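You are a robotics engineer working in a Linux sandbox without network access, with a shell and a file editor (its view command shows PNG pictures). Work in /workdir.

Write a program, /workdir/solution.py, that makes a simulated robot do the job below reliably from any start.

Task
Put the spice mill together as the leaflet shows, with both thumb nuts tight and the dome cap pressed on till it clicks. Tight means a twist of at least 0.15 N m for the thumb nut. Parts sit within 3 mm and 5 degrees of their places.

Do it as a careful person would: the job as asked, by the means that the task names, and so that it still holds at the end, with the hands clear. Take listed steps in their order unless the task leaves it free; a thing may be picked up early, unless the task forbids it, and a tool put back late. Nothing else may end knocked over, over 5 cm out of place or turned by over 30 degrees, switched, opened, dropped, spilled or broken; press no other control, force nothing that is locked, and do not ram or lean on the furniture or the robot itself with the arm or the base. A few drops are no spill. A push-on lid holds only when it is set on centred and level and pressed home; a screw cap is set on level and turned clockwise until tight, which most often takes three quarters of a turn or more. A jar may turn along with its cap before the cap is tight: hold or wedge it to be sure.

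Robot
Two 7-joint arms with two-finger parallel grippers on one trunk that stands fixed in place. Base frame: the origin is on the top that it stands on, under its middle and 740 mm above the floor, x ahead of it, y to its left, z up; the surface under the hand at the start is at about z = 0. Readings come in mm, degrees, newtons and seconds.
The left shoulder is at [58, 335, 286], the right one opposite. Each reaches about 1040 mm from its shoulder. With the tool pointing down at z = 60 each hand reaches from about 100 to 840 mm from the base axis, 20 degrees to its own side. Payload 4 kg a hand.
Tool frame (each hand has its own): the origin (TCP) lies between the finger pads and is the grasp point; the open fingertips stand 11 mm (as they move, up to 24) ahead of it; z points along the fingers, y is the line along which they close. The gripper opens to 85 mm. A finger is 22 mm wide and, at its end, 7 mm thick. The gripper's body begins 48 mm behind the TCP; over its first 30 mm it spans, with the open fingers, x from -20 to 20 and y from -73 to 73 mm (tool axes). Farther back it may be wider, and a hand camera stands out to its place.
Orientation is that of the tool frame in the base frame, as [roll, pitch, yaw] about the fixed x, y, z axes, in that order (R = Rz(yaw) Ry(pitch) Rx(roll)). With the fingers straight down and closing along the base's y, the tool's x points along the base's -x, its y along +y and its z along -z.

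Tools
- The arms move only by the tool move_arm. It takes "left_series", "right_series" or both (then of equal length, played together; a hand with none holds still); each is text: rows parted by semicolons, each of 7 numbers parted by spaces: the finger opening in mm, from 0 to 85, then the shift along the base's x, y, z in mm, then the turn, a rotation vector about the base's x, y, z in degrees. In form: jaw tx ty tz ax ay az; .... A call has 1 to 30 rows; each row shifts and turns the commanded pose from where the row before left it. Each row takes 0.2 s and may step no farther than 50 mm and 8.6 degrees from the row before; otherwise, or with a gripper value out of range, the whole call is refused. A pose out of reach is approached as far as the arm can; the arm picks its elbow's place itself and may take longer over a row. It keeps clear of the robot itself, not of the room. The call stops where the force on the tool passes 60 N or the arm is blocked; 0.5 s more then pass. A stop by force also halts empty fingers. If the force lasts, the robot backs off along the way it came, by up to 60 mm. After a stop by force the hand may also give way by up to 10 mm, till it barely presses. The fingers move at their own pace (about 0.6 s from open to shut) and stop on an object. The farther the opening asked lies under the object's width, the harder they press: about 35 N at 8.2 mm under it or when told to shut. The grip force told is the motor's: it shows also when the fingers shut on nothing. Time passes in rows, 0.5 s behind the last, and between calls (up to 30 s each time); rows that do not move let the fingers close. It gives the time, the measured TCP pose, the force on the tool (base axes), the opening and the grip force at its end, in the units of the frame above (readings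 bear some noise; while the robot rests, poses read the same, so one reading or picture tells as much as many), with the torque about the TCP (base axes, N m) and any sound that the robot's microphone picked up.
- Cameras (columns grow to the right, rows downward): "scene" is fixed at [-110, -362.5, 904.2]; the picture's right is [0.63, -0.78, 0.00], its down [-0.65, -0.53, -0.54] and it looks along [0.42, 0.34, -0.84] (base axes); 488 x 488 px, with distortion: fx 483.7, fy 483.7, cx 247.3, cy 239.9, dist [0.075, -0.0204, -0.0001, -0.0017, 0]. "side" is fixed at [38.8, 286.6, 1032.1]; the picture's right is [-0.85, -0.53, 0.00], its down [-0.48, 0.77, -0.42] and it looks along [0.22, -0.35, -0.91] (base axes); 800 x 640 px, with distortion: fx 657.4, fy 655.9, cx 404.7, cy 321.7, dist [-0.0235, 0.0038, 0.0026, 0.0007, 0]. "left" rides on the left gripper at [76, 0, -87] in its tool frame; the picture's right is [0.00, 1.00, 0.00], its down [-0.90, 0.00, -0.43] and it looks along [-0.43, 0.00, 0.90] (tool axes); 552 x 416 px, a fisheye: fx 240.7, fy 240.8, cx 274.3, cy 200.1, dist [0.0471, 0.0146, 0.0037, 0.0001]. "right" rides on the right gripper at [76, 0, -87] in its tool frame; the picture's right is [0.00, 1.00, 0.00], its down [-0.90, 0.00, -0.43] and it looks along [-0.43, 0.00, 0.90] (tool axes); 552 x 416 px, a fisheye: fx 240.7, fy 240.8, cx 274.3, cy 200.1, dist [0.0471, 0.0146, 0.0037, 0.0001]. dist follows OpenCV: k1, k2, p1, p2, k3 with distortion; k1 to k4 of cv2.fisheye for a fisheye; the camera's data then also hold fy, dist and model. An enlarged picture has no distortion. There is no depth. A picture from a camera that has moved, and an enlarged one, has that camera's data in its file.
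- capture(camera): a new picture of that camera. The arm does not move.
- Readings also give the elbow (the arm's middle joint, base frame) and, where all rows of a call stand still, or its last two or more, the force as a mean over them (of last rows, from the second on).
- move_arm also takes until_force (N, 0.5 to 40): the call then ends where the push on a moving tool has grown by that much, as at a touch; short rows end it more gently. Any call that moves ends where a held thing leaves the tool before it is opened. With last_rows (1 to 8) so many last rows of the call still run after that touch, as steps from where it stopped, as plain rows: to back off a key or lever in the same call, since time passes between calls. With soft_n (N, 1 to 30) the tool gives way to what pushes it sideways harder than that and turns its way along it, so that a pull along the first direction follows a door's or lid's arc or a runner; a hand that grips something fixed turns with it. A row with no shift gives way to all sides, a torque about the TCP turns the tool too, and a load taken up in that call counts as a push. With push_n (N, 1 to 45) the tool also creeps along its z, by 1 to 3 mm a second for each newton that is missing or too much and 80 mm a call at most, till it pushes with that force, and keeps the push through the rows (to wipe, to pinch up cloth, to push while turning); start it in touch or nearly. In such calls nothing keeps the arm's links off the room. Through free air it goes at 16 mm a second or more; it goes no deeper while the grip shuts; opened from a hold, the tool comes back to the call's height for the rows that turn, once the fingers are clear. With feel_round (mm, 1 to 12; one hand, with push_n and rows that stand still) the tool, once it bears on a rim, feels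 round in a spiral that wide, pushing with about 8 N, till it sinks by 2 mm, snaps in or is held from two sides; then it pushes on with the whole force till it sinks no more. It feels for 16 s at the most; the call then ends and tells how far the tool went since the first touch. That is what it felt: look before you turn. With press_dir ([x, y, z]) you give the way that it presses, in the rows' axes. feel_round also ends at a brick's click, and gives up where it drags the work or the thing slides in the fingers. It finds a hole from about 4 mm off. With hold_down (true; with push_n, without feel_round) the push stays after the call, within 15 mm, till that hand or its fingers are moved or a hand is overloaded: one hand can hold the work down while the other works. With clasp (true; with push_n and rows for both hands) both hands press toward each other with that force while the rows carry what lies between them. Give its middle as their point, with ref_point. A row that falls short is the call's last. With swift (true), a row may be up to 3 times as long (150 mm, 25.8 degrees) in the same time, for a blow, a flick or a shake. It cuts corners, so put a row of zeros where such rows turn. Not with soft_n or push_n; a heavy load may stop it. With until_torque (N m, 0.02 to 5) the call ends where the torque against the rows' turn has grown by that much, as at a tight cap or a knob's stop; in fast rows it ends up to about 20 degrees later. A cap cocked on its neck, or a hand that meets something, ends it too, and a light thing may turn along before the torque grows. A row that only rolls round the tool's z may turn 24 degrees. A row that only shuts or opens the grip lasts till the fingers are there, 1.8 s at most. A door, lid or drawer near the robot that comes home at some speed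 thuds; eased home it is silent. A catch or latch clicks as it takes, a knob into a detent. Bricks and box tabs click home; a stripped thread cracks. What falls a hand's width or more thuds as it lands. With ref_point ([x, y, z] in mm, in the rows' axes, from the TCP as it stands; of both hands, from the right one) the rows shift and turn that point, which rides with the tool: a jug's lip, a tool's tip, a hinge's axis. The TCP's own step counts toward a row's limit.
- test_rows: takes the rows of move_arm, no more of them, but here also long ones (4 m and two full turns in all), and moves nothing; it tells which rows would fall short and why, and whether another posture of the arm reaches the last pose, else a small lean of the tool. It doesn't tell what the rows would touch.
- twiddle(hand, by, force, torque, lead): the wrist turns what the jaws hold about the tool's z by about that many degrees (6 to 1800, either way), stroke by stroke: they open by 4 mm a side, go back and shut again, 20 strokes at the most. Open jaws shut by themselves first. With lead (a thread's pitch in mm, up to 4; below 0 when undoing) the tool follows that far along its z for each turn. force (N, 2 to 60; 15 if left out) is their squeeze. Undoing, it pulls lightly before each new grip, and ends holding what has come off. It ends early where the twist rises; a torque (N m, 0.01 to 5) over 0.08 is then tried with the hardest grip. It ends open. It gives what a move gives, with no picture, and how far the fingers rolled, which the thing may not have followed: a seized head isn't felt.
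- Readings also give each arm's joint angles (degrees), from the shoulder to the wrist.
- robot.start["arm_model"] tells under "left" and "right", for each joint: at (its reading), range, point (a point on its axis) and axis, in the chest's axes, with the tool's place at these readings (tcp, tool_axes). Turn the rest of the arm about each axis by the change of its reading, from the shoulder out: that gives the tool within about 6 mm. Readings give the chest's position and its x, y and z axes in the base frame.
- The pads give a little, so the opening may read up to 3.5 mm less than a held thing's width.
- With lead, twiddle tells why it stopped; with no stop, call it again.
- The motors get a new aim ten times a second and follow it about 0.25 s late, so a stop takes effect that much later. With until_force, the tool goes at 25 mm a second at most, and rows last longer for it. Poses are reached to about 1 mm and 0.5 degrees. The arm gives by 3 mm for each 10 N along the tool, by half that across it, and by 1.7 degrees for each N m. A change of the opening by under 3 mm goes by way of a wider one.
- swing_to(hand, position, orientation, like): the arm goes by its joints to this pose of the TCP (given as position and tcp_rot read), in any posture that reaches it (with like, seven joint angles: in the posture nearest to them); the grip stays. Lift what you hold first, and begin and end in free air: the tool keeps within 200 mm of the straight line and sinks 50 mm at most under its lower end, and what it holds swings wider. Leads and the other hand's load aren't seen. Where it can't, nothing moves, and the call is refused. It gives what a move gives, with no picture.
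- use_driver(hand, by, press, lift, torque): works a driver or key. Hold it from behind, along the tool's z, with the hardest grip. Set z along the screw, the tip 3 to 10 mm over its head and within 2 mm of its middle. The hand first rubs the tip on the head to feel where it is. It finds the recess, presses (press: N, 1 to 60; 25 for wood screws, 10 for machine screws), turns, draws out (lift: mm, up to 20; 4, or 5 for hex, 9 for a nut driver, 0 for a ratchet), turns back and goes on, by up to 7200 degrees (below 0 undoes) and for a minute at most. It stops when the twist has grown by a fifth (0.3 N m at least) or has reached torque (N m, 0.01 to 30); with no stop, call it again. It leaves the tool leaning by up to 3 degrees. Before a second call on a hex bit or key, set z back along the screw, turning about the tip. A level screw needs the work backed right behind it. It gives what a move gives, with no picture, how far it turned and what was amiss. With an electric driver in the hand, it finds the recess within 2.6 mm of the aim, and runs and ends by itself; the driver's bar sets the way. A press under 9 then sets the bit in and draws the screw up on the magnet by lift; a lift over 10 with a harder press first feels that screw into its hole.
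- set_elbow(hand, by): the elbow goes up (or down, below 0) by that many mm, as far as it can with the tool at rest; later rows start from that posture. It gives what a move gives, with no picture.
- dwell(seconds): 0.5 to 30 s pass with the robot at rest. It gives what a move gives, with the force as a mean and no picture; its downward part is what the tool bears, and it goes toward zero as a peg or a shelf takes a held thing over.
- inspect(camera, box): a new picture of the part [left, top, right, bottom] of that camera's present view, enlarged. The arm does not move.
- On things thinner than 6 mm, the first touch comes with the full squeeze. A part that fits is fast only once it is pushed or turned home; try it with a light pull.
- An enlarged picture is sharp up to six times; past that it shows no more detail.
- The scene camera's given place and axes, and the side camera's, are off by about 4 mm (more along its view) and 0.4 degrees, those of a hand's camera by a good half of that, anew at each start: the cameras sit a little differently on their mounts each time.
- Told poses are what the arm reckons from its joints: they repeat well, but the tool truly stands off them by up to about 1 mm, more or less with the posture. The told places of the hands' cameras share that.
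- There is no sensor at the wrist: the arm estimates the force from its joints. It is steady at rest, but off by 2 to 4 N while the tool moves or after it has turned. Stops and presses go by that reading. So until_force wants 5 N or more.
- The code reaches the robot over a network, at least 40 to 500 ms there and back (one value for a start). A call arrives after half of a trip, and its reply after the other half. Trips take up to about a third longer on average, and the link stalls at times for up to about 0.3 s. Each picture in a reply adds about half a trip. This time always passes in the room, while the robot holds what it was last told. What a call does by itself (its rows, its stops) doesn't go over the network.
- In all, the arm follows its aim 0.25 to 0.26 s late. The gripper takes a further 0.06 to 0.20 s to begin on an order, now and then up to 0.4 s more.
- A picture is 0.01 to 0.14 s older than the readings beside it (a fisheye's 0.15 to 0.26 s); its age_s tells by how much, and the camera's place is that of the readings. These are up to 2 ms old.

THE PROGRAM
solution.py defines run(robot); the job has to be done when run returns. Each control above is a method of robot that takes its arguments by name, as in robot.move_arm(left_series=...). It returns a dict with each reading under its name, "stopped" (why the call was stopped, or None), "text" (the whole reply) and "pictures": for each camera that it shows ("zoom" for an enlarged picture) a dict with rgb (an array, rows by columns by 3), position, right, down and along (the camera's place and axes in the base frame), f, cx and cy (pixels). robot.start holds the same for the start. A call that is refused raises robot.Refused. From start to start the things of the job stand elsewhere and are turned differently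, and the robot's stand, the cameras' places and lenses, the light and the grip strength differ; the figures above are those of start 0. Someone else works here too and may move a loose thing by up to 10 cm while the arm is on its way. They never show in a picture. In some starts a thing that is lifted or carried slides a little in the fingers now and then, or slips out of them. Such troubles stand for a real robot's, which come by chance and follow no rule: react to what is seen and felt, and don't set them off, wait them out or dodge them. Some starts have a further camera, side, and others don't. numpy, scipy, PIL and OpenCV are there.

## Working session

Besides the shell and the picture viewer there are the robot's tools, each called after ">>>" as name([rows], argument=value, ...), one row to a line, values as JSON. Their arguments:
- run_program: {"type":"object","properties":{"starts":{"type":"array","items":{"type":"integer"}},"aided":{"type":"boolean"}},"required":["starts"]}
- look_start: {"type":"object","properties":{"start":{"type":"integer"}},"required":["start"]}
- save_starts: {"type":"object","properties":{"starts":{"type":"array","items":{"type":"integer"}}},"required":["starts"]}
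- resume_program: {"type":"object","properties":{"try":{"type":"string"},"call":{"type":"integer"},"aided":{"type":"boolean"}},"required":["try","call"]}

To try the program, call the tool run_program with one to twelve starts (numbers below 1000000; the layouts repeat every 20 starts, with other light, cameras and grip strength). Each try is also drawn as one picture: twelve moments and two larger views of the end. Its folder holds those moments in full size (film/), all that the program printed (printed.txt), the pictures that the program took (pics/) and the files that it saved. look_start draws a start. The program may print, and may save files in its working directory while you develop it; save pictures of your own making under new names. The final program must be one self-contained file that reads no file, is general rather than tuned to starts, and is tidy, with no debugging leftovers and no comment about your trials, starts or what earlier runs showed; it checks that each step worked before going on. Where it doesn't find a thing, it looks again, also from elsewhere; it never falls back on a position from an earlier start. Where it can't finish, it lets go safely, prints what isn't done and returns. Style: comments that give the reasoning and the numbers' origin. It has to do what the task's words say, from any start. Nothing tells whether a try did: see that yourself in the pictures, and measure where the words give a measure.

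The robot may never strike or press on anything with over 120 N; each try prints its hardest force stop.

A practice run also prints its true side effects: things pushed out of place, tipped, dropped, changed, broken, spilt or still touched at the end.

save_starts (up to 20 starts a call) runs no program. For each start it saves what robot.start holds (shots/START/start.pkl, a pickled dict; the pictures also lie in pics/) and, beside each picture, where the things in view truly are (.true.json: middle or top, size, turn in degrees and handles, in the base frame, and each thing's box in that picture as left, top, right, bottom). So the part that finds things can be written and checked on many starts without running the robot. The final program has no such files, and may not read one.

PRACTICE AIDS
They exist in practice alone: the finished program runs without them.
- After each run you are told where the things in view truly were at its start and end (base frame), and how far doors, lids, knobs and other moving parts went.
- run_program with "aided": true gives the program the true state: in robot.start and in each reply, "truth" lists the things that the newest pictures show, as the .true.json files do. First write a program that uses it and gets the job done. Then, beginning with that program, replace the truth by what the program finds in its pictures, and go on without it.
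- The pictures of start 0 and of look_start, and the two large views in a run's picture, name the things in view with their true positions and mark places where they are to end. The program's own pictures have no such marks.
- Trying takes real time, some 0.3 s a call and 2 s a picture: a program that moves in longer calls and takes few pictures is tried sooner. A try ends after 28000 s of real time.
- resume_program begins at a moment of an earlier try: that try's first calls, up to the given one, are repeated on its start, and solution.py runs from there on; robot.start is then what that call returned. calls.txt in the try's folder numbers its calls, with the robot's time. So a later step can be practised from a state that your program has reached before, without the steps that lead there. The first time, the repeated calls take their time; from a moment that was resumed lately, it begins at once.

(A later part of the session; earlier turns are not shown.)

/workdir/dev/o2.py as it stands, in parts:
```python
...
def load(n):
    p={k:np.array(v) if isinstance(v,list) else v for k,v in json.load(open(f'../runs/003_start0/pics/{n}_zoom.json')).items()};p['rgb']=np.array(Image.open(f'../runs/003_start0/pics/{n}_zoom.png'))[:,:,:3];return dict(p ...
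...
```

```bash
cd /workdir; cat src/30_parts.py src/40_view.py src/50_arm.py
```

```text
# ----------------------------------------------------------------------------
# The mill's parts and the gripper. All sizes are measured on enlarged pictures.
# Each part's origin is in its underside, on the axis by which it is fitted.
# ----------------------------------------------------------------------------

POST_X = 42.0


def bore(radius, bottom, top, x=0.0, y=0.0, stuff=None):
    return Lathe([(radius, bottom - 0.1), (radius, top + 0.1)], stuff, shift(x, y))


def tube(outer, inner, height, spacing):
    """A steel tube with 0.6 mm chamfers."""
    return Shape([Lathe([(outer - 0.6, 0), (outer, 0.6), (outer, height - 0.6), (outer - 0.6, height)], "steel")],
                 [Lathe([(inner + 0.6, -0.1), (inner, 0.6), (inner, height - 0.6), (inner + 0.6, height + 0.1)])],
                 spacing)


SHAPES = {
    "box": Shape(
        [Block(65, 56, (0, 9.5), "walnut", 2), Block(55, 46, (9.5, 52), "walnut"), Block(57, 48, (52, 59), "walnut", 5)]
        + [Lathe([(6.5, 59), (6.5, 104), (2.4, 104), (2.4, 123), (1.7, 124)], None, shift(x), smooth=[3])
           for x in (-POST_X, POST_X)],
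        [Block(30, (-46.1, 34), (9.6, 46)), bore(22.5, 52.1, 59, stuff="walnut"), bore(3.4, 46, 52),
         bore(3.9, 46, 52, y=11.5), bore(3.9, 46, 52, y=-11.5)], 2.0),
    "drawer": Shape(
        [Block(27, (-25.5, 52.5), (0, 32), "beech", 1), Block(29, (-33.5, -25.5), (0, 36), "beech", 1),
         Lathe([(5, 0), (4.3, 8), (8, 11.5), (8, 17), (6, 19)], "brass", shift(0, -33.5, 18) @ turn(x=90))],
        [Block(23, (-21.5, 48.5), (4, 32.1), "beech")], 2.0),
    "ring": tube(22, 14.5, 20, 1.2),
    "spindle": Shape(
        [Lathe([(2, 0), (3, 1), (3, 5), (13.5, 5), (13.5, 9), (7, 24)], "steel", smooth=[4]),
         Lathe([(4, 24), (4, 90)]), Block(3, 3, (90, 99)), Lathe([(2.2, 99), (2.2, 107), (1.3, 108)], smooth=[1])],
        spacing=0.8),
    "hopper": Shape(
        [Lathe([(27, 0), (27, 13), (29, 22), (29, 45)], "brass", smooth=[1, 2])],
        [Lathe([(22.5, -0.1), (22.5, 44), (23.6, 45.1)], "brass")], 1.5),
    "bridge": Shape(
        [Block(52, 9, (0, 9), "black", 5)], [bore(4.4, 0, 9), bore(3, 0, 9, POST_X), bore(3, 0, 9, -POST_X)], 1.2),
    "nut": Shape(
        [Lathe([(7, 0), (7, 4), (11.8, 4), (11.8, 13.4), (11.2, 14)], "brass")],
        [Lathe([(2.4, -0.1), (2.4, 13.3), (3.2, 14.1)])], 0.7),
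    "collar": tube(9, 4.4, 22, 0.6),
    "crank": Shape(
        [Block((-9, 71), 8, (0, 9), "black", 4),
         Lathe([(6, 9), (11, 23), (11.5, 32), (10, 36), (6.5, 38)], "walnut", shift(63.5), smooth=[1, 2])],
        [Block(3.35, 3.35, (-0.1, 9.1))], 1.0),
    "cap": Shape([Lathe([(9, 0), (9, 7.3), (8.6, 8), (8.6, 10.5), (4.5, 17)], "brass", smooth=[2])], spacing=0.6),
    "holder": Shape([Block(30, 30, (0, 16), "beech", 6)], [bore(3.4, 8, 16)], 1.5),
}


def fingertip(opening):
    """How far the fingertips stand ahead of the TCP: they swing on 57 mm links, from 11 (open) to 24 (shut)."""
    return 24.3 - 57 * (1 - math.sqrt(1 - ((opening / 2 - 5.7) / 57) ** 2))


# ----------------------------------------------------------------------------
# Pictures, and fitting shapes to them.
# ----------------------------------------------------------------------------

def camera_pose(picture):
    axes = np.array([picture["right"], picture["down"], picture["along"]], float).T
    return pose(picture["position"], Rotation.from_matrix(axes).as_matrix())


def project(lens, camera, points):
    """Pixels of points, for the pinhole, radial and fisheye lens models."""
    x, y, z = np.moveaxis(apply(inverse(camera), points), -1, 0)
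    if lens.get("model") == "fisheye":
        r = np.hypot(x, y) + 1e-9
        t = np.arctan2(r, z)
        gain = t * np.polyval([*lens["dist"][::-1], 1], t * t) / r
        u, v = x * gain, y * gain
    else:
        u, v = x / np.maximum(z, 1), y / np.maximum(z, 1)
        if lens.get("model") == "radial":
            k1, k2, p1, p2, k3 = lens["dist"]
            r2 = np.minimum(u * u + v * v, 2)
            gain = np.polyval([k3, k2, k1, 1], r2)
            u, v = (u * gain + 2 * p1 * u * v + p2 * (r2 + 2 * u * u),
                    v * gain + 2 * p2 * u * v + p1 * (r2 + 2 * v * v))
    return np.stack([lens["f"] * u + lens["cx"], lens.get("fy", lens["f"]) * v + lens["cy"]], -1)


def sample(image, pixels):
    """Values of an image at an array of rows by columns of pixels."""
    pixels = np.clip(pixels, -1e4, 1e4).astype(np.float32)
    return cv2.remap(image, pixels[..., 0], pixels[..., 1], cv2.INTER_LINEAR, borderMode=cv2.BORDER_REPLICATE)


class View:
    """A picture with its camera, and the known bodies (shape, pose) that stand in its way."""

    def __init__(self, picture, camera=None, screens=()):
        self.lens, self.rgb, self.screens = picture, np.asarray(picture["rgb"]), list(screens)
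        self.camera = camera_pose(picture) if camera is None else camera
        self.size = np.array(self.rgb.shape[1::-1])
        # Logarithms make contrasts independent of the light; the offset keeps the grain of black parts down.
        r, g, b = np.moveaxis(np.log(self.rgb.astype(np.float32) + 12), -1, 0)
        self.tone = np.dstack([(r + g + b) / 3, 1.5 * (r - g), b - g])
        self.blurs = {}

    @property
    def eye(self):
        return self.camera[:3, 3]

    def project(self, points):
        return project(self.lens, self.camera, points)

    def shows(self, pixels, border=3):
        return ((pixels >= border) & (pixels < self.size - border)).all(-1)

    def slope(self, point, directions):
        """Pixels per mm as the point moves along each of the directions (one column each)."""
        return (self.project(point + np.asarray(directions)) - self.project(point)).T

    def scale(self, point):
        """Pixels per mm across the line of sight."""
        return np.linalg.svd(self.slope(point, np.eye(3)), compute_uv=False)[1]

    def blurred(self, sigma):
        sigma = round(sigma, 1)
        if sigma not in self.blurs:
            self.blurs[sigma] = cv2.GaussianBlur(self.tone, (0, 0), sigma)
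        return self.blurs[sigma]

    def screened(self, points):
        hidden = np.zeros(len(points), bool)
        for shape, T in self.screens:
            back = inverse(T)
            hidden |= shape.hides(apply(back, points), apply(back, self.eye), margin=0.2)
        return hidden

    def outline(self, shape, T):
        """The shape's edges that this picture shows, in the shape's own frame."""
        edges = shape.outline(apply(inverse(T), self.eye))
        points = apply(T, edges[:, :3])
        return edges[self.shows(self.project(points)) & ~self.screened(points)]

    def trace(self, edges):
        """Pixels and unit normals of edges given in the base frame."""
        pixels = self.project(edges[:, :3])
        along = unit(self.project(edges[:, :3] + 0.05 * edges[:, 3:]) - pixels)
        return pixels, np.c_[-along[:, 1], along[:, 0]]

    def nearest_edges(self, pixels, normals, reach):
        """Offset along each normal to the likeliest edge within `reach` pixels, and its sureness (0 to 1)."""
        sigma = min(3.0, max(1.0, reach / 5))
        offsets = np.arange(-math.ceil(2 * reach) - 3, math.ceil(2 * reach) + 4) / 2
        profile = sample(self.blurred(sigma), pixels[:, None] + offsets[:, None] * normals[:, None])
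        # Times 2.5 sigma, the gradient's peak is the height of the step that made it.
        step = norm(profile[:, 4:] - profile[:, :-4], axis=2) / 2 * 2.5 * math.hypot(sigma, 1)
        before, here, after, offsets = step[:, :-2], step[:, 1:-1], step[:, 2:], offsets[3:-3]
        sure = np.clip((here - 0.05) / 0.12, 0, 1) * ((here >= before) & (here > after))
        best = np.arange(len(pixels)), np.argmax(sure * here ** 0.25 * np.exp(-(offsets / reach) ** 2), axis=1)
        bend = np.minimum(before[best] - 2 * here[best] + after[best], -1e-6)
        return offsets[best[1]] + np.clip(0.25 * (before[best] - after[best]) / bend, -0.25, 0.25), sure[best]


# ----------------------------------------------------------------------------
# One arm: its kinematics, its moves and its camera.
# ----------------------------------------------------------------------------

class Setback(Exception):
    """Something didn't go as planned; the step is begun again from what can be seen."""


def downward(x, y, z, yaw=0.0):
    """The tool pointing straight down, its camera side toward `yaw`."""
    return shift(x, y, z) @ turn(z=yaw) @ turn(x=180)


class Arm:
    def __init__(self, robot, side):
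        self.robot, self.side = robot, side
        self.sign = 1 if side == "left" else -1
        model = robot.start["arm_model"][side]
        chest = pose(robot.start["chest position"], np.array(robot.start["chest axes"]).T)
        self.joint_points = apply(chest, model["point"])
        self.joint_axes = unit(np.array(model["axis"]) @ chest[:3, :3].T)
        self.joint_zero, self.limits = np.array(model["at"]), np.array(model["range"])
        self.tool_zero = chest @ pose(model["tcp"], Rotation.from_matrix(np.array(model["tool_axes"]).T).as_matrix())
        self.read(robot.start)
        self.aim, self.jaw = self.tool.copy(), min(self.width, 85.0)
        self.lens = robot.start["pictures"][side]
        self.mount = inverse(self.tool) @ camera_pose(self.lens)

    def read(self, reply):
        self.tool = pose(reply[self.side + "_position"],
                         Rotation.from_euler("xyz", reply[self.side + "_tcp_rot"], degrees=True).as_matrix())
        self.joints = np.array(reply[self.side + "_joint angles"])
        self.width = reply[self.side + "_grip_width"]
        self.force = np.array(reply[self.side + "_wrist_force"])
        self.reply = reply

    def forward(self, joints):
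        """The tool's pose, and a point and an axis for each joint."""
        R, t, points, axes = np.eye(3), np.zeros(3), np.empty((7, 3)), np.empty((7, 3))
        for k, angle in enumerate(joints - self.joint_zero):
            points[k], axes[k] = R @ self.joint_points[k] + t, R @ self.joint_axes[k]
            Q = rotation(axes[k] * angle)
            R, t = Q @ R, Q @ (t - points[k]) + points[k]
        return pose(t, R) @ self.tool_zero, points, axes

    def follow(self, joints, target):
        """The joints at a nearby pose. Like the robot's own controller, this takes the least joint motion."""
        for _ in range(6):
            tool, points, axes = self.forward(joints)
            move, spin = step_between(tool, target)
            if norm(move) < 1 and norm(spin) < 0.3:
                return joints
            jacobian = np.vstack([np.cross(axes, tool[:3, 3] - points).T / 1000, axes.T])
            error = np.r_[move / 1000, np.radians(spin)]
            joints = joints + np.degrees(jacobian.T @ np.linalg.solve(jacobian @ jacobian.T + 1e-6 * np.eye(6), error))
        return None

    def send(self, rows, **options):
        text = "; ".join(" ".join(f"{value:.3f}" for value in row) for row in rows)
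        reply = self.robot.move_arm(**{self.side + "_series": text}, **options)
        self.read(reply)
        for row in rows:
            self.aim = pose(self.aim[:3, 3] + row[1:4], rotation(row[4:]) @ self.aim[:3, :3])
        if reply["stopped"] or "out of reach" in reply["text"] or options.get("push_n") or options.get("soft_n"):
            self.aim = self.tool.copy()
        return reply

    def rows_to(self, targets, speed):
        poses = [self.aim]
        for target in targets:
            poses += poses_between(poses[-1], target, speed * 0.2, 8.4)
        return [np.r_[self.jaw, np.concatenate(step_between(a, b))] for a, b in zip(poses, poses[1:])]

    def move(self, *targets, jaw=None, speed=220, rest=0, **options):
        if jaw is not None:
            self.jaw = jaw
        rows = self.rows_to(targets or [self.aim], speed) + [np.r_[self.jaw, np.zeros(6)]] * rest
        for k in range(0, len(rows), 30):
            reply = self.send(rows[k:k + 30], **options)
            if reply["stopped"] or "out of reach" in reply["text"]:
                break
        return reply

    def swing(self, target, like):
        angles = Rotation.from_matrix(target[:3, :3]).as_euler("xyz", degrees=True)
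        self.read(self.robot.swing_to(hand=self.side, position=target[:3, 3].tolist(),
                                      orientation=angles.tolist(), like=like.tolist()))
        self.aim = target.copy()

    def zoom(self, points):
        pixels = project(self.lens, self.tool @ self.mount, points)
        size = np.array(self.lens["rgb"].shape[1::-1])
        half = min(max(np.ptp(pixels, axis=0).max() / 2, 46), size.min() / 2)
        middle = np.clip((pixels.min(0) + pixels.max(0)) / 2, half, size - half)
        box = [int(round(v)) for v in (*(middle - half), *(middle + half))]
        return self.robot.inspect(camera=self.side, box=box)["pictures"]["zoom"]
```

```bash
cd /workdir; cat dev/spy.py dev/e4.py dev/core.py dev/show.py dev/ortho.py dev/ba.py dev/ba2.py
```

```text
import pickle,time,re
import numpy as np
def log(*a):
    with open('log.txt','a') as f: print(*a,file=f)
class Spy:
    """logs every call of the robot"""
    def __init__(s,robot): s._r=robot;s.start=robot.start;s.Refused=robot.Refused;s.n=0;s.truth=robot.start.get('truth')
    def __getattr__(s,name):
        def call(**k):
            s.n+=1
            try: r=getattr(s._r,name)(**k)
            except s.Refused as e: log(s.n,name,'REFUSED',e);raise
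            s.truth=r.get('truth',s.truth)
            if name in('inspect','capture'): log(s.n,name,k);return r
            if name=='test_rows': log(s.n,name,r['text']);return r
            sides=[k['hand']] if 'hand' in k else [h for h in('left','right') if h+'_series' in k] or ['left','right']
            o={a:b for a,b in k.items() if not a.endswith('series') and a not in('hand','like','position','orientation')}
            ex=[l for l in r['text'].split('\n') if not l.startswith(('t:','left_','right_','chest','left joints allow','right joints allow','stops so far','hardest press of'))]
            for h in sides:
                log(s.n,name[:5],h[0],o or '','t',r['t'],r[h+'_position'],r[h+'_tcp_rot'],'F',r[h+'_wrist_force'],'M',r[h+'_moment'],'w',r[h+'_grip_width'],r[h+'_grip_force'],ex or '','| q',[round(x) for x in r[h+'_joint angles']])
            return r
        return call
import sys;sys.path.insert(0,'/workdir/dev')
from spy import *
NAMES={'wooden mill box':'box','little mill drawer':'drawer','grinding ring':'ring','grinding spindle':'spindle','brass hopper':'hopper','bearing bridge':'bridge','steel collar':'collar','mill crank':'crank','thumb nut':'nut','dome cap':'cap','spindle holder':'holder'}
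def run(robot):
    t0=time.time()
    robot=Spy(robot);D=[]
    truth=robot.start['truth']
    L,R=Arm(robot,'left'),Arm(robot,'right')
    def keep(A,name,pic,**k): D.append(dict(name=name,side=A.side,pic=pic,T=A.tool,q=A.joints,w=A.width,aim=A.aim,**k))
    ball=lambda c,r:np.array(c)+r*np.r_[np.eye(3),-np.eye(3)]
    for A in (L,R):
        A.move(pose([430,A.sign*300,380],A.aim))
    box=[t for t in truth if t['name']=='wooden mill box'][0]
    for A in (L,R):
        A.home=downward(430,A.sign*330,330)
        q=np.array([0,10,0,90,0,80,0.]);T=A.forward(q)[0]
        for P in poses_between(T,A.home,20,8): q=A.follow(q,P)
        A.q0=q;log(q)
        A.swing(A.home,q)
    for A in (L,R):
        A.move(jaw=85,rest=1);keep(A,'open',A.zoom(apply(A.tool,[[11,50,12],[11,-50,-27],[11,50,-27]])))
        A.move(jaw=0,rest=1)
        for k in range(2): keep(A,'shut',A.zoom(apply(A.tool,[[11,12,29],[11,-12,-19]])))
        keep(A,'survey',robot.capture(camera=A.side)['pictures'][A.side])
        for far in (True,False):
            if not far:
                A.move(downward(230,A.sign*150,330),rest=1);keep(A,'survey',robot.capture(camera=A.side)['pictures'][A.side])
            for t in truth:
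                if t['name'] in NAMES and (t['centre'][1]>0)==(A is L) and (t['centre'][0]>300)==far:
                    keep(A,NAMES[t['name']],A.zoom(ball(t['centre'],max(t['size'])*.6+10)),truth=t)
        x,y,_=box['centre'];az=heading(np.array([x-60,y-A.sign*330]))
        for yaw,z in ((-110,190),(0,160),(110,190)):
            A.move(downward(x,y,z,az+yaw)@shift(-25),rest=2);keep(A,'boxnear',A.zoom(ball([x,y,60],75)),truth=box)
        A.move(pose([x,y,330],A.aim),A.home)
    pickle.dump(dict(D=D,truth=truth,start=robot.start),open('D.pkl','wb'))
    log('real',time.time()-t0,time.ctime())
import glob
from show import *
for f in sorted(glob.glob('/workdir/src/[1-4]*.py')): exec(compile(open(f).read(),f,'exec'))
def overlay(v,items,crop=True,s=480,gamma=.75):
    im=(255*(v.rgb/255.)**gamma).astype(np.uint8)
    px=[v.project(apply(T,v.outline(sh,T)[:,:3])) for sh,T in items]
    a=np.vstack(px+[np.zeros((0,2))])
    if crop and len(a):
        c=(a.min(0)+a.max(0))/2;h=np.ptp(a,axis=0).max()*.58+4
    else: c=v.size/2;h=v.size.max()/2
    k=s/2/h;M=np.array([[k,0,s/2-k*c[0]],[0,k,s/2-k*c[1]]])
    im=cv2.warpAffine(im,M,(s,s),flags=cv2.INTER_CUBIC)
    for p,col in zip(px,[(0,255,0),(255,0,255),(0,255,255),(255,0,0)]*9):
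        for x,y in p*k+M[:,2]:
            if 0<=x<s-1 and 0<=y<s-1: im[int(round(y)),int(round(x))]=col
    return im
import pickle,numpy as np,cv2
np.set_printoptions(precision=2,suppress=True,linewidth=200)
def grid(ims,out='/tmp/m.png',cols=4,s=400,labels=None):
    o=[]
    for i,im in enumerate(ims):
        k=s/max(im.shape[:2]);a=cv2.resize(im,None,fx=k,fy=k,interpolation=cv2.INTER_AREA if k<1 else cv2.INTER_CUBIC)
        if a.ndim==2:a=np.dstack([a]*3)
        a=np.ascontiguousarray(a[:s,:s])
        if labels is not None: cv2.putText(a,str(labels[i]),(5,16),0,.5,(255,0,0),1)
        o.append(a)
    h=max(a.shape[0] for a in o);w=max(a.shape[1] for a in o)
    o=[np.pad(a,((0,h-a.shape[0]),(0,w-a.shape[1]),(0,0))) for a in o]
    while len(o)%cols:o.append(o[0]*0)
    cv2.imwrite(out,np.vstack([np.hstack(o[k:k+cols]) for k in range(0,len(o),cols)])[:,:,::-1])
from show import *
from lib0 import project
def ortho(pic,o,u,v,ur,vr,ppm,tick=5,gain=None):
    """rectify on plane o+a*u+b*v ; v up in the picture"""
    a=np.arange(ur[0],ur[1],1/ppm);b=np.arange(vr[1],vr[0],-1/ppm)
    P=np.array(o)+a[None,:,None]*np.array(u)+b[:,None,None]*np.array(v)
    uv=project(pic,P).astype(np.float32)
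    im=cv2.remap(pic['rgb'],uv[...,0],uv[...,1],cv2.INTER_CUBIC)
    im=(255*(im/255.)**(gain or .7)).astype(np.uint8);g=im.copy()
    for t in range(int(np.ceil(ur[0]/tick))*tick,int(ur[1]),tick):
        x=int(round((t-ur[0])*ppm));cv2.line(g,(x,0),(x,9999),(0,255,255),1)
    for t in range(int(np.ceil(vr[0]/tick))*tick,int(vr[1]),tick):
        y=int(round((vr[1]-t)*ppm));cv2.line(g,(0,y),(9999,y),(0,255,255),1)
    im=cv2.addWeighted(im,.8,g,.2,0)
    for t in range(int(np.ceil(ur[0]/tick/2))*tick*2,int(ur[1]),tick*2): cv2.putText(im,str(t),(int((t-ur[0])*ppm)-8,12),0,.4,(255,255,255),1)
    for t in range(int(np.ceil(vr[0]/tick/2))*tick*2,int(vr[1]),tick*2): cv2.putText(im,str(t),(1,int((vr[1]-t)*ppm)+4),0,.4,(255,255,255),1)
    return im
def facing(pic,o):
    d=np.array(o)-pic['position'];u=np.array([d[1],-d[0],0]);return u/np.linalg.norm(u)
def row(ims,out='/tmp/m.png',W=1900):
    rows=[[]]
    for im in ims:
        if sum(i.shape[1] for i in rows[-1])+im.shape[1]>W: rows.append([])
        rows[-1].append(im)
    R=[]
    for r in rows:
        h=max(i.shape[0] for i in r);R.append(np.hstack([np.pad(i,((0,h-i.shape[0]),(0,2),(0,0))) for i in r]))
    w=max(r.shape[1] for r in R)
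    cv2.imwrite(out,np.vstack([np.pad(r,((0,2),(0,w-r.shape[1]),(0,0))) for r in R])[:,:,::-1])
from core import *
from scipy.optimize import least_squares
E=pickle.load(open('../runs/004_start0/D.pkl','rb'))
def ba(obs,P,free,reaches=(20,10,5,3,3),verbose=True):
    """obs: list of (pic, camfn(P)->T, shapefn(P)->Shape, posefn(P)->T)"""
    views=[View(o[0]) for o in obs]
    from scipy.spatial import cKDTree
    for reach in reaches:
        M=[];S={}
        for o,v in zip(obs,views):
            v.camera=o[1](P);sh=S.get(o[2]) or S.setdefault(o[2],o[2](P));T=o[3](P)
            v.screens=o[4](P) if len(o)>4 else []
            e=v.outline(sh,T);px,n=v.trace(moved_edges(T,e));d,s=v.nearest_edges(px,n,reach)
            M.append((e,px+d[:,None]*n,n,s))
        def res(P,S):
            out=[]
            for o,v,(e,t,n,s) in zip(obs,views,M):
                pts=e[:,:3];T=o[3](P);cam=o[1](P)
                if S is not None:
                    sh=S.get(o[2]) or S.setdefault(o[2],o[2](P))
                    eye=apply(inverse(T),cam[:3,3])
                    al=np.vstack([b.edges(sh.spacing) for b in sh.solids+sh.cuts]+[b.limbs(eye,sh.spacing) for b in sh.solids+sh.cuts])
                    m=al[cKDTree(np.c_[al[:,:3],3*np.abs(al[:,3:])]).query(np.c_[pts,3*np.abs(e[:,3:])])[1]]
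                    dd=m[:,:3]-pts;pts=pts+dd-(dd*m[:,3:]).sum(1)[:,None]*m[:,3:]
                out.append(((project(v.lens,cam,apply(T,pts))-t)*n).sum(1))
            return np.concatenate(out)
        r0=res(P,None);s=np.concatenate([m[3] for m in M])
        J=np.array([(res({**P,k:P[k]+.01},{} if k[0]=='_' else None)-r0)/.01 for k in free]).T
        J=np.clip(J,-40,40)
        x=np.zeros(len(free))
        for _ in range(8):
            r=r0+J@x;w=s/(1+(r/(reach/4))**2)**2
            x=-np.linalg.solve((J.T*w)@J+np.eye(len(free))*.5,(J.T*w)@r0)
        for k,d in zip(free,x):P[k]+=d
    if verbose:
        print({k:round(P[k],2) for k in free}.__repr__().replace('np.float64',''))
        i=0;o=[]
        for m in M:
            rr=r[i:i+len(m[3])][m[3]>.5];i+=len(m[3]);o.append(round(float(np.median(abs(rr))),2))
        print('median px',o)
    return [overlay(v,[(o[2](P),o[3](P))]) for o,v in zip(obs,views)]
def camfn(d,told=True):
    s=d['side'][0]
    C=camera_pose(d['pic']) if told else pose(d['p'],d['R'])@shift(75.7,0,-86 if s=='l' else -87.1)@turn(y=-25.5)@turn(z=90)
    return lambda P:C@turn(z=-90)@turn(y=25.5)@shift(P[s+'x'],P[s+'y'],P[s+'z'])@turn(P[s+'a'],P[s+'b'],P[s+'c'])@turn(y=-25.5)@turn(z=90)
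from collections import defaultdict
if __name__=='__main__':
  for told in(True,False):
    P=defaultdict(float)
    P.update(_nr=11.6,_nh=2.5,_cr=4.5,_cR=8.7,_kr=8.6,_kh=4.6,_rr=21.6,_rh=15,_hr=29,_hh=23.5,nutz=14,capz=17,collarz=22,ringz=20,hopperz=45)
    disc=lambda a,b:(lambda P:Shape([Lathe([(P[a],-.01),(P[a],0)],smooth=[0])],[Lathe([(P[b],-.05),(P[b],0.0)],smooth=[0])],.5))
    sh=dict(nut=disc('_nr','_nh'),collar=disc('_kr','_kh'),ring=disc('_rr','_rh'),hopper=disc('_hr','_hh'),cap=lambda P:Shape([Lathe([(P['_cr'],-.01),(P['_cr'],0)],smooth=[0])],[],.3))
    xy=dict(nut=(348,-186),cap=(345,-242),collar=(309,-108),ring=(407,9),hopper=(237,269))
    obs=[(d['pic'],camfn(d,told),sh[d['name']],(lambda n:lambda P:shift(xy[n][0]+P[n+'x'],xy[n][1]+P[n+'y'],P[n+'z']))(d['name'])) for i,d in enumerate(E) if d['name'] in sh]
    free=[s+a for s in'lr' for a in 'xy']+[n+a for n in sh for a in 'xy']
    ba(obs,P,free+['lz','rz'],(30,30,20,10),False)
    ims=ba(obs,P,free+[s+a for s in'lr' for a in 'zab']+[k for k in P if k[0]=='_']+[n+'z' for n in sh],(10,6,4,3,3))
    if told: grid(ims,cols=6,s=300);pickle.dump(dict(P),open('P0.pkl','wb'))
from ba import *
import sys
S=(0,2,4,7,8,17)
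DD={s:pickle.load(open(f'../runs/007_start{s}/D.pkl','rb'))['D'] for s in S}
def cam(d,s,told):
    k=d['side'][0]+str(s);N=shift(75.7,0,-86 if k[0]=='l' else -87.1)@turn(y=-25.5)@turn(z=90)
    C=camera_pose(d['pic']) if told==1 else d['T']@N if told==0 else N
    return lambda P:C@turn(z=-90)@turn(y=25.5)@shift(P[k+'x'],P[k+'y'],P[k+'z'])@turn(P[k+'a']/30,P[k+'b']/30,P[k+'c']/30)@turn(y=-25.5)@turn(z=90)
def box(P):
    return Shape([Block(P['_px'],P['_py'], (0, P['_pz']), "walnut", 2), Block(55, 46, (P['_pz'], P['_tb']), "walnut"), Block(P['_tx'],P['_ty'], (P['_tb'],P['_tz']), "walnut", P['_tc'])]
        + [Lathe([(P['_pr'],P['_tz']), (P['_pr'],P['_sz']), (2.4,P['_sz']), (2.4, 123), (1.7, 124)], None, shift(x), smooth=[3]) for x in (-P['_X'],P['_X'])],
        [Block(30, (-46.1, 34), (P['_pz']+.1, 46)), bore(P['_rr'],P['_rz']+.1,P['_tz']-.09), bore(P['_h0'], 46,P['_rz']-.09),
         bore(P['_h1'], 46,P['_rz']-.09, y=P['_hy']), bore(P['_h1'], 46,P['_rz']-.09, y=-P['_hy'])], 2.0)
def pads(n):
    return lambda P:Shape([Block((P['_fx']-.01,P['_fx']),(g*P['_y0'+n]+P['_yc'+n],g*P['_y1'+n]+P['_yc'+n]),(P['_z0'+n],P['_z1'+n])) for g in(1,-1)],spacing=.7)
pd={n:pads(n) for n in('open','shut')}
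if __name__=='__main__':
  for told in (1,0):
    P=defaultdict(float,_px=65,_py=56,_pz=9.5,_tb=52,_tx=57,_ty=48,_tz=59,_tc=5,_pr=6.5,_sz=104,_X=42,_rr=22.5,_rz=52,_h0=3.4,_h1=3.9,_hy=11.5,_fx=11,_y0shut=1.1,_y1shut=7.6,_z0shut=-13.2,_z1shut=22.5,_y0open=43.7,_y1open=50.2,_z0open=-26.5,_z1open=9.3)
    obs=[];fo=[];free=[];cams=[]
    for s in S:
        for h in'lr':
            k=h+str(s);cams+=[k+a for a in'xyz'];free+=['B'+k+a for a in'xyw']
        for d in DD[s]:
            k='B'+d['side'][0]+str(s)
            if d['name']=='boxnear':
                obs.append((d['pic'],cam(d,s,told),box,(lambda k,t:lambda P:shift(t['centre'][0]+P[k+'x'],t['centre'][1]+P[k+'y'],P[k+'z'])@turn(z=t['yaw']+P[k+'w']))(k,d['truth'])))
            if d['name'] in pd: fo.append((d['pic'],cam(d,s,2),pd[d['name']],lambda P:np.eye(4)))
    ba(obs,P,free+cams,(14,10,6),False)
    rot=[c[:-1]+a for c in cams[::3] for a in'ab']
    ims=ba(obs,P,free+cams+rot+['_pz','_tx','_ty','_tz','_tc','_pr','_sz','_X','_rr','_rz','_h0','_h1','_hy'],(5,3,3),False)
    ba(obs,P,['_pz','_tx','_ty','_tz','_tc','_pr','_sz','_X','_rr','_rz','_h0','_h1','_hy'],(3,))
    for s in S: print(s,np.array([P[h+str(s)+a]/(30 if a in'ab' else 1) for h in'lr' for a in'xyzab']),np.array([P['B'+h+str(s)+a] for h in'lr' for a in'xyw']))
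    pickle.dump(dict(P),open(f'P1_{told}.pkl','wb'))
    if told:
        im2=ba(fo,P,['_fx'],(3,),False);grid(ims[:3]+ims[-1:]+im2[:2]+im2[-3:-1],cols=4,s=480)
```

View /workdir/start0/pics/000_side.png

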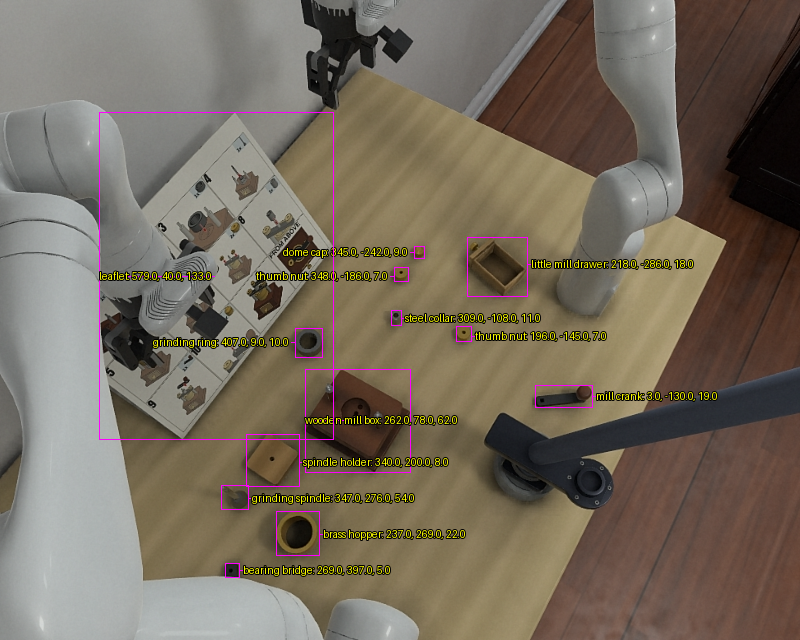

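```bash
cd /workdir; cat /tmp/tr.py; python3 /tmp/tr.py | head -60; cat shots/0/pics/000_side.true.json | head -c 2500
```

```text
import json,glob,pickle
for s in range(20):
    T={}
    for f in glob.glob(f'shots/{s}/pics/*.true.json'):
        for t in json.load(open(f))['things']:
            T[(t['name'],tuple(t['centre']))]=t
    d=pickle.load(open(f'shots/{s}/start.pkl','rb'))
    print('==',s,len(T),list(d['pictures']),d['left_position'],d['right_position'],d['chest position'],d['pictures']['scene']['position'],d['pictures']['scene']['rgb'].shape,d['pictures']['left']['rgb'].shape, d['pictures']['left']['f'], d['arm_model']['left']['point'][0])
    for k in sorted(T):
        t=T[k]; print('   ',t['name'],t['centre'],t['size'],t['yaw'],t['tilt'],{a:b for a,b in t.items() if a not in('name','centre','size','yaw','tilt','box','foot_top_z')} or '')
== 0 13 ['scene', 'right', 'left', 'side'] [430.7, 160.8, 335.0] [477.6, -260.3, 336.8] [-0.0, -0.1, 285.7] [-110.  -362.5  904.2] (488, 488, 3) (416, 552, 3) 240.7 [60.0, 330.0, -128.3]
    bearing bridge [269.0, 397.0, 5.0] [104.0, 18.0, 9.0] 127.0 0 
    brass hopper [237.0, 269.0, 22.0] [58.0, 58.0, 45.0] 103.0 0 
    dome cap [345.0, -242.0, 9.0] [18.0, 18.0, 17.0] -140.0 0 
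    grinding ring [407.0, 9.0, 10.0] [44.0, 44.0, 20.0] -85.0 0 
    grinding spindle [347.0, 276.0, 54.0] [27.0, 27.0, 108.0] 31.0 0 
    leaflet [579.0, 40.0, 133.0] [420.0, 193.0, 265.0] -90.0 0 
    little mill drawer [218.0, -286.0, 18.0] [58.0, 105.0, 36.0] 75.0 0 
    mill crank [3.0, -130.0, 19.0] [84.0, 23.0, 38.0] -142.0 0 
    spindle holder [340.0, 200.0, 8.0] [60.0, 60.0, 16.0] -90.0 0 
    steel collar [309.0, -108.0, 11.0] [18.0, 18.0, 22.0] 176.0 0 
    thumb nut [196.0, -145.0, 7.0] [24.0, 24.0, 14.0] -150.0 0 
    thumb nut [348.0, -186.0, 7.0] [24.0, 24.0, 14.0] -176.0 0 
    wooden mill box [262.0, 78.0, 62.0] [130.0, 112.0, 124.0] 2.0 0 
== 1 13 ['scene', 'right', 'left', 'side'] [440.5, 131.1, 336.3] [452.3, -301.9, 293.9] [-0.0, 0.0, 285.8] [  62.2 -513.3  877. ] (488, 488, 3) (416, 552, 3) 240.7 [60.0, 330.0, -128.3]
    bearing bridge [416.0, 269.0, 5.0] [104.0, 18.0, 9.0] -54.0 0 
    brass hopper [431.0, 93.0, 22.0] [58.0, 58.0, 45.0] 177.0 0 
    dome cap [315.0, -204.0, 9.0] [18.0, 18.0, 17.0] -59.0 0 
    grinding ring [409.0, 12.0, 10.0] [44.0, 44.0, 20.0] 98.0 0 
    grinding spindle [262.0, 284.0, 54.0] [27.0, 27.0, 108.0] 47.0 0 
    leaflet [579.0, -10.0, 133.0] [420.0, 193.0, 265.0] -90.0 0 
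    little mill drawer [332.0, -291.0, 18.0] [58.0, 105.0, 36.0] -77.0 0 
    mill crank [197.0, -276.0, 19.0] [84.0, 23.0, 38.0] -64.0 0 
    spindle holder [340.0, 150.0, 8.0] [60.0, 60.0, 16.0] -90.0 0 
    steel collar [383.0, -89.0, 11.0] [18.0, 18.0, 22.0] -9.0 0 
    thumb nut [27.0, -86.0, 7.0] [24.0, 24.0, 14.0] -24.0 0 
    thumb nut [344.0, -40.0, 7.0] [24.0, 24.0, 14.0] 152.0 0 
    wooden mill box [166.0, -12.0, 62.0] [130.0, 112.0, 124.0] -46.0 0 
== 2 13 ['scene', 'right', 'left', 'side'] [448.0, 103.7, 314.7] [364.8, -279.9, 336.5] [0.1, -0.1, 285.7] [-209.7 -416.9  846.3] (488, 488, 3) (416, 552, 3) 240.7 [60.0, 330.0, -128.3]
    bearing bridge [227.0, 40.0, 5.0] [104.0, 18.0, 9.0] -54.0 0 
    brass hopper [290.0, 339.0, 22.0] [58.0, 58.0, 45.0] 91.0 0 
    dome cap [179.0, -284.0, 9.0] [18.0, 18.0, 17.0] -179.0 0 
    grinding ring [337.0, 227.0, 10.0] [44.0, 44.0, 20.0] -73.0 0 
    grinding spindle [455.0, 216.0, 54.0] [27.0, 27.0, 108.0] -27.0 0 
    leaflet [629.0, -10.0, 133.0] [420.0, 193.0, 265.0] -90.0 0 
    little mill drawer [382.0, -91.0, 18.0] [58.0, 105.0, 36.0] -44.0 0 
    mill crank [346.0, 60.0, 19.0] [84.0, 23.0, 38.0] 131.0 0 
    spindle holder [390.0, 150.0, 8.0] [60.0, 60.0, 16.0] -90.0 0 
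    steel collar [349.0, -185.0, 11.0] [18.0, 18.0, 22.0] -47.0 0 
    thumb nut [97.0, -235.0, 7.0] [24.0, 24.0, 14.0] 84.0 0 
    thumb nut [249.0, -278.0, 7.0] [24.0, 24.0, 14.0] 82.0 0 
    wooden mill box [210.0, -109.0, 62.0] [130.0, 112.0, 124.0] -88.0 0 
== 3 13 ['scene', 'right', 'left', 'side'] [445.4, 113.3, 275.8] [511.1, -373.6, 286.7] [0.2, -0.0, 285.7] [ 304.4 -618.4  915.9] (488, 488, 3) (416, 552, 3) 240.7 [60.0, 330.0, -128.3]
    bearing bridge [389.0, 347.0, 5.0] [104.0, 18.0, 9.0] 100.0 0 
    brass hopper [153.0, 269.0, 22.0] [58.0, 58.0, 45.0] -96.0 0 
    dome cap [428.0, -207.0, 9.0] [18.0, 18.0, 17.0] -68.0 0 
    grinding ring [91.0, -40.0, 10.0] [44.0, 44.0, 20.0] -40.0 0 
    grinding spindle [260.0, -58.0, 54.0] [27.0, 27.0, 108.0] -106.0 0 
    leaflet [529.0, 90.0, 133.0] [420.0, 193.0, 265.0] -90.0 0 
    little mill drawer [78.0, 156.0, 18.0] [58.0, 105.0, 36.0] 18.0 0 
    mill crank [278.0, -171.0, 19.0] [84.0, 23.0, 38.0] 29.0 0 
    spindle holder [290.0, 250.0, 8.0] [60.0, 60.0, 16.0] -90.0 0 
    steel collar [337.0, -112.0, 11.0] [18.0, 18.0, 22.0] -38.0 0 
    thumb nut [196.0, -297.0, 7.0] [24.0, 24.0, 14.0] -136.0 0 
    thumb nut [298.0, -276.0, 7.0] [24.0, 24.0, 14.0] 85.0 0 
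    wooden mill box [228.0, 67.0, 62.0] [130.0, 112.0, 124.0] 109.0 0 
== 4 13 ['scene', 'right', 'left', 'side'] [488.0, 239.2, 320.5] [504.6, -200.8, 267.2] [-0.0, -0.0, 285.7] [-156.2  373.6  830.2] (488, 488, 3) (416, 552, 3) 240.7 [60.0, 330.0, -128.3]
    bearing bridge [359.0, 280.0, 5.0] [104.0, 18.0, 9.0] -178.0 0 
    brass hopper [121.0, 48.0, 22.0] [58.0, 58.0, 45.0] -7.0 0 
    dome cap [375.0, -122.0, 9.0] [18.0, 18.0, 17.0] 180.0 0 
{"time_s": 0.0, "things": [{"name": "wooden mill box", "centre": [262.0, 78.0, 62.0], "size": [130.0, 112.0, 124.0], "yaw": 2.0, "tilt": 0, "foot_top_z": [0.0, 124.0], "box": [305, 369, 410, 472]}, {"name": "little mill drawer", "centre": [218.0, -286.0, 18.0], "size": [58.0, 105.0, 36.0], "yaw": 75.0, "tilt": 0, "foot_top_z": [0.0, 36.0], "box": [467, 237, 527, 296]}, {"name": "grinding ring", "centre": [407.0, 9.0, 10.0], "size": [44.0, 44.0, 20.0], "yaw": -85.0, "tilt": 0, "foot_top_z": [0.0, 20.0], "box": [295, 328, 322, 357]}, {"name": "grinding spindle", "centre": [347.0, 276.0, 54.0], "size": [27.0, 27.0, 108.0], "yaw": 31.0, "tilt": 0, "foot_top_z": [0.0, 108.0], "box": [221, 485, 248, 509]}, {"name": "brass hopper", "centre": [237.0, 269.0, 22.0], "size": [58.0, 58.0, 45.0], "yaw": 103.0, "tilt": 0, "foot_top_z": [0.0, 45.0], "box": [276, 511, 319, 555]}, {"name": "bearing bridge", "centre": [269.0, 397.0, 5.0], "size": [104.0, 18.0, 9.0], "yaw": 127.0, "tilt": 0, "foot_top_z": [0.0, 9.0], "box": [225, 563, 239, 577]}, {"name": "steel collar", "centre": [309.0, -108.0, 11.0], "size": [18.0, 18.0, 22.0], "yaw": 176.0, "tilt": 0, "foot_top_z": [0.0, 22.0], "box": [391, 310, 401, 325]}, {"name": "mill crank", "centre": [3.0, -130.0, 19.0], "size": [84.0, 23.0, 38.0], "yaw": -142.0, "tilt": 0, "foot_top_z": [0.0, 38.0], "box":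 [535, 385, 592, 407]}, {"name": "thumb nut", "centre": [196.0, -145.0, 7.0], "size": [24.0, 24.0, 14.0], "yaw": -150.0, "tilt": 0, "foot_top_z": [0.0, 14.0], "box": [456, 326, 471, 341]}, {"name": "thumb nut", "centre": [348.0, -186.0, 7.0], "size": [24.0, 24.0, 14.0], "yaw": -176.0, "tilt": 0, "foot_top_z": [0.0, 14.0], "box": [394, 267, 408, 281]}, {"name": "dome cap", "centre": [345.0, -242.0, 9.0], "size": [18.0, 18.0, 17.0], "yaw": -140.0, "tilt": 0, "foot_top_z": [0.0, 17.0], "box": [414, 246, 424, 258]}, {"name": "leaflet", "centre": [579.0, 40.0, 133.0], "size": [420.0, 193.0, 265.0], "yaw": -90.0, "tilt": 0, "foot_top_z": [0.0, 265.0], "box": [99, 112, 333, 439]}, {"name": "spindle holder", "centre": [340.0, 200.0, 8.0], "size": [60.0, 60.0, 16.0], "yaw": -90.0, "tilt": 0, "foot_top_z": [0.0, 16.0], "box": [246, 434, 299, 486]}]}Traceback (most recent call last):
  File "/tmp/tr.py", line 10, in <module>
    t=T[k]; print('   ',t['name'],t['centre'],t['size'],t['yaw'],t['tilt'],{a:b for a,b in t.items() if a not in('name','centre','size','yaw','tilt','box','foot_top_z')} or '')
            ~~~~~^^^^^^^^^^^^^^^^^^^^^^^^^^^^^^^^^^^^^^^^^^^^^^^^^^^^^^^^^^^^^^^^^^^^^^^^^^^^^^^^^^^^^^^^^^^^^^^^^^^^^^^^^^^^^^^^^^^^^^^^^^^^^^^^^^^^^^^^^^^^^^^^^^^^^^^^^^^^^^^
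BrokenPipeError: [Errno 32] Broken pipe
```

```bash
cd /workdir; cat > dev/lay.py <<'E'
import json,glob,pickle,numpy as np,cv2
def truth(s):
    T={}
    for f in glob.glob(f'/workdir/shots/{s}/pics/*.true.json'):
        for t in json.load(open(f))['things']: T[(t['name'],tuple(t['centre']))]=t
    return list(T.values())
if __name__=='__main__':
    ims=[];k=.36
    P=lambda x,y:(int((540-y)*k),int((700-x)*k))
    for s in range(20):
        im=np.full((int(800*k),int(1060*k),3),255,np.uint8)
        cv2.circle(im,P(0,0),int(45*k),(0,0,0),-1)
        for g in(1,-1):cv2.circle(im,P(60,g*330),int(46*k),(150,150,150),-1)
        for t in truth(s):
            a=np.radians(t['yaw']);R=np.array([[np.cos(a),-np.sin(a)],[np.sin(a),np.cos(a)]]);c=np.array(t['centre'][:2]);h=np.array(t['size'][:2])/2
            pts=np.array([P(*(c+R@(h*q))) for q in((1,1),(1,-1),(-1,-1),(-1,1))])
            n=t['name'].split()[-1]
            cv2.polylines(im,[pts],True,(0,0,200) if n=='box' else (0,0,0),1)
            if n in('box','drawer'): cv2.arrowedLine(im,P(*c),P(*(c+R@np.array([0,-160 if n=='box' else -50]))),(0,0,255),1)
            if n not in('box','leaflet'):cv2.putText(im,n[:3],P(c[0]+14,c[1]),0,.38,(200,0,0),1)
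        cv2.putText(im,str(s),(5,20),0,.7,(0,120,0),2);cv2.rectangle(im,(0,0),im.shape[1::-1],(0,0,0),1);ims.append(im)
    cv2.imwrite('/tmp/lay.png',np.vstack([np.hstack(ims[i:i+5]) for i in range(0,20,5)]))
E
python3 dev/lay.py
```

```text
(no output)
```

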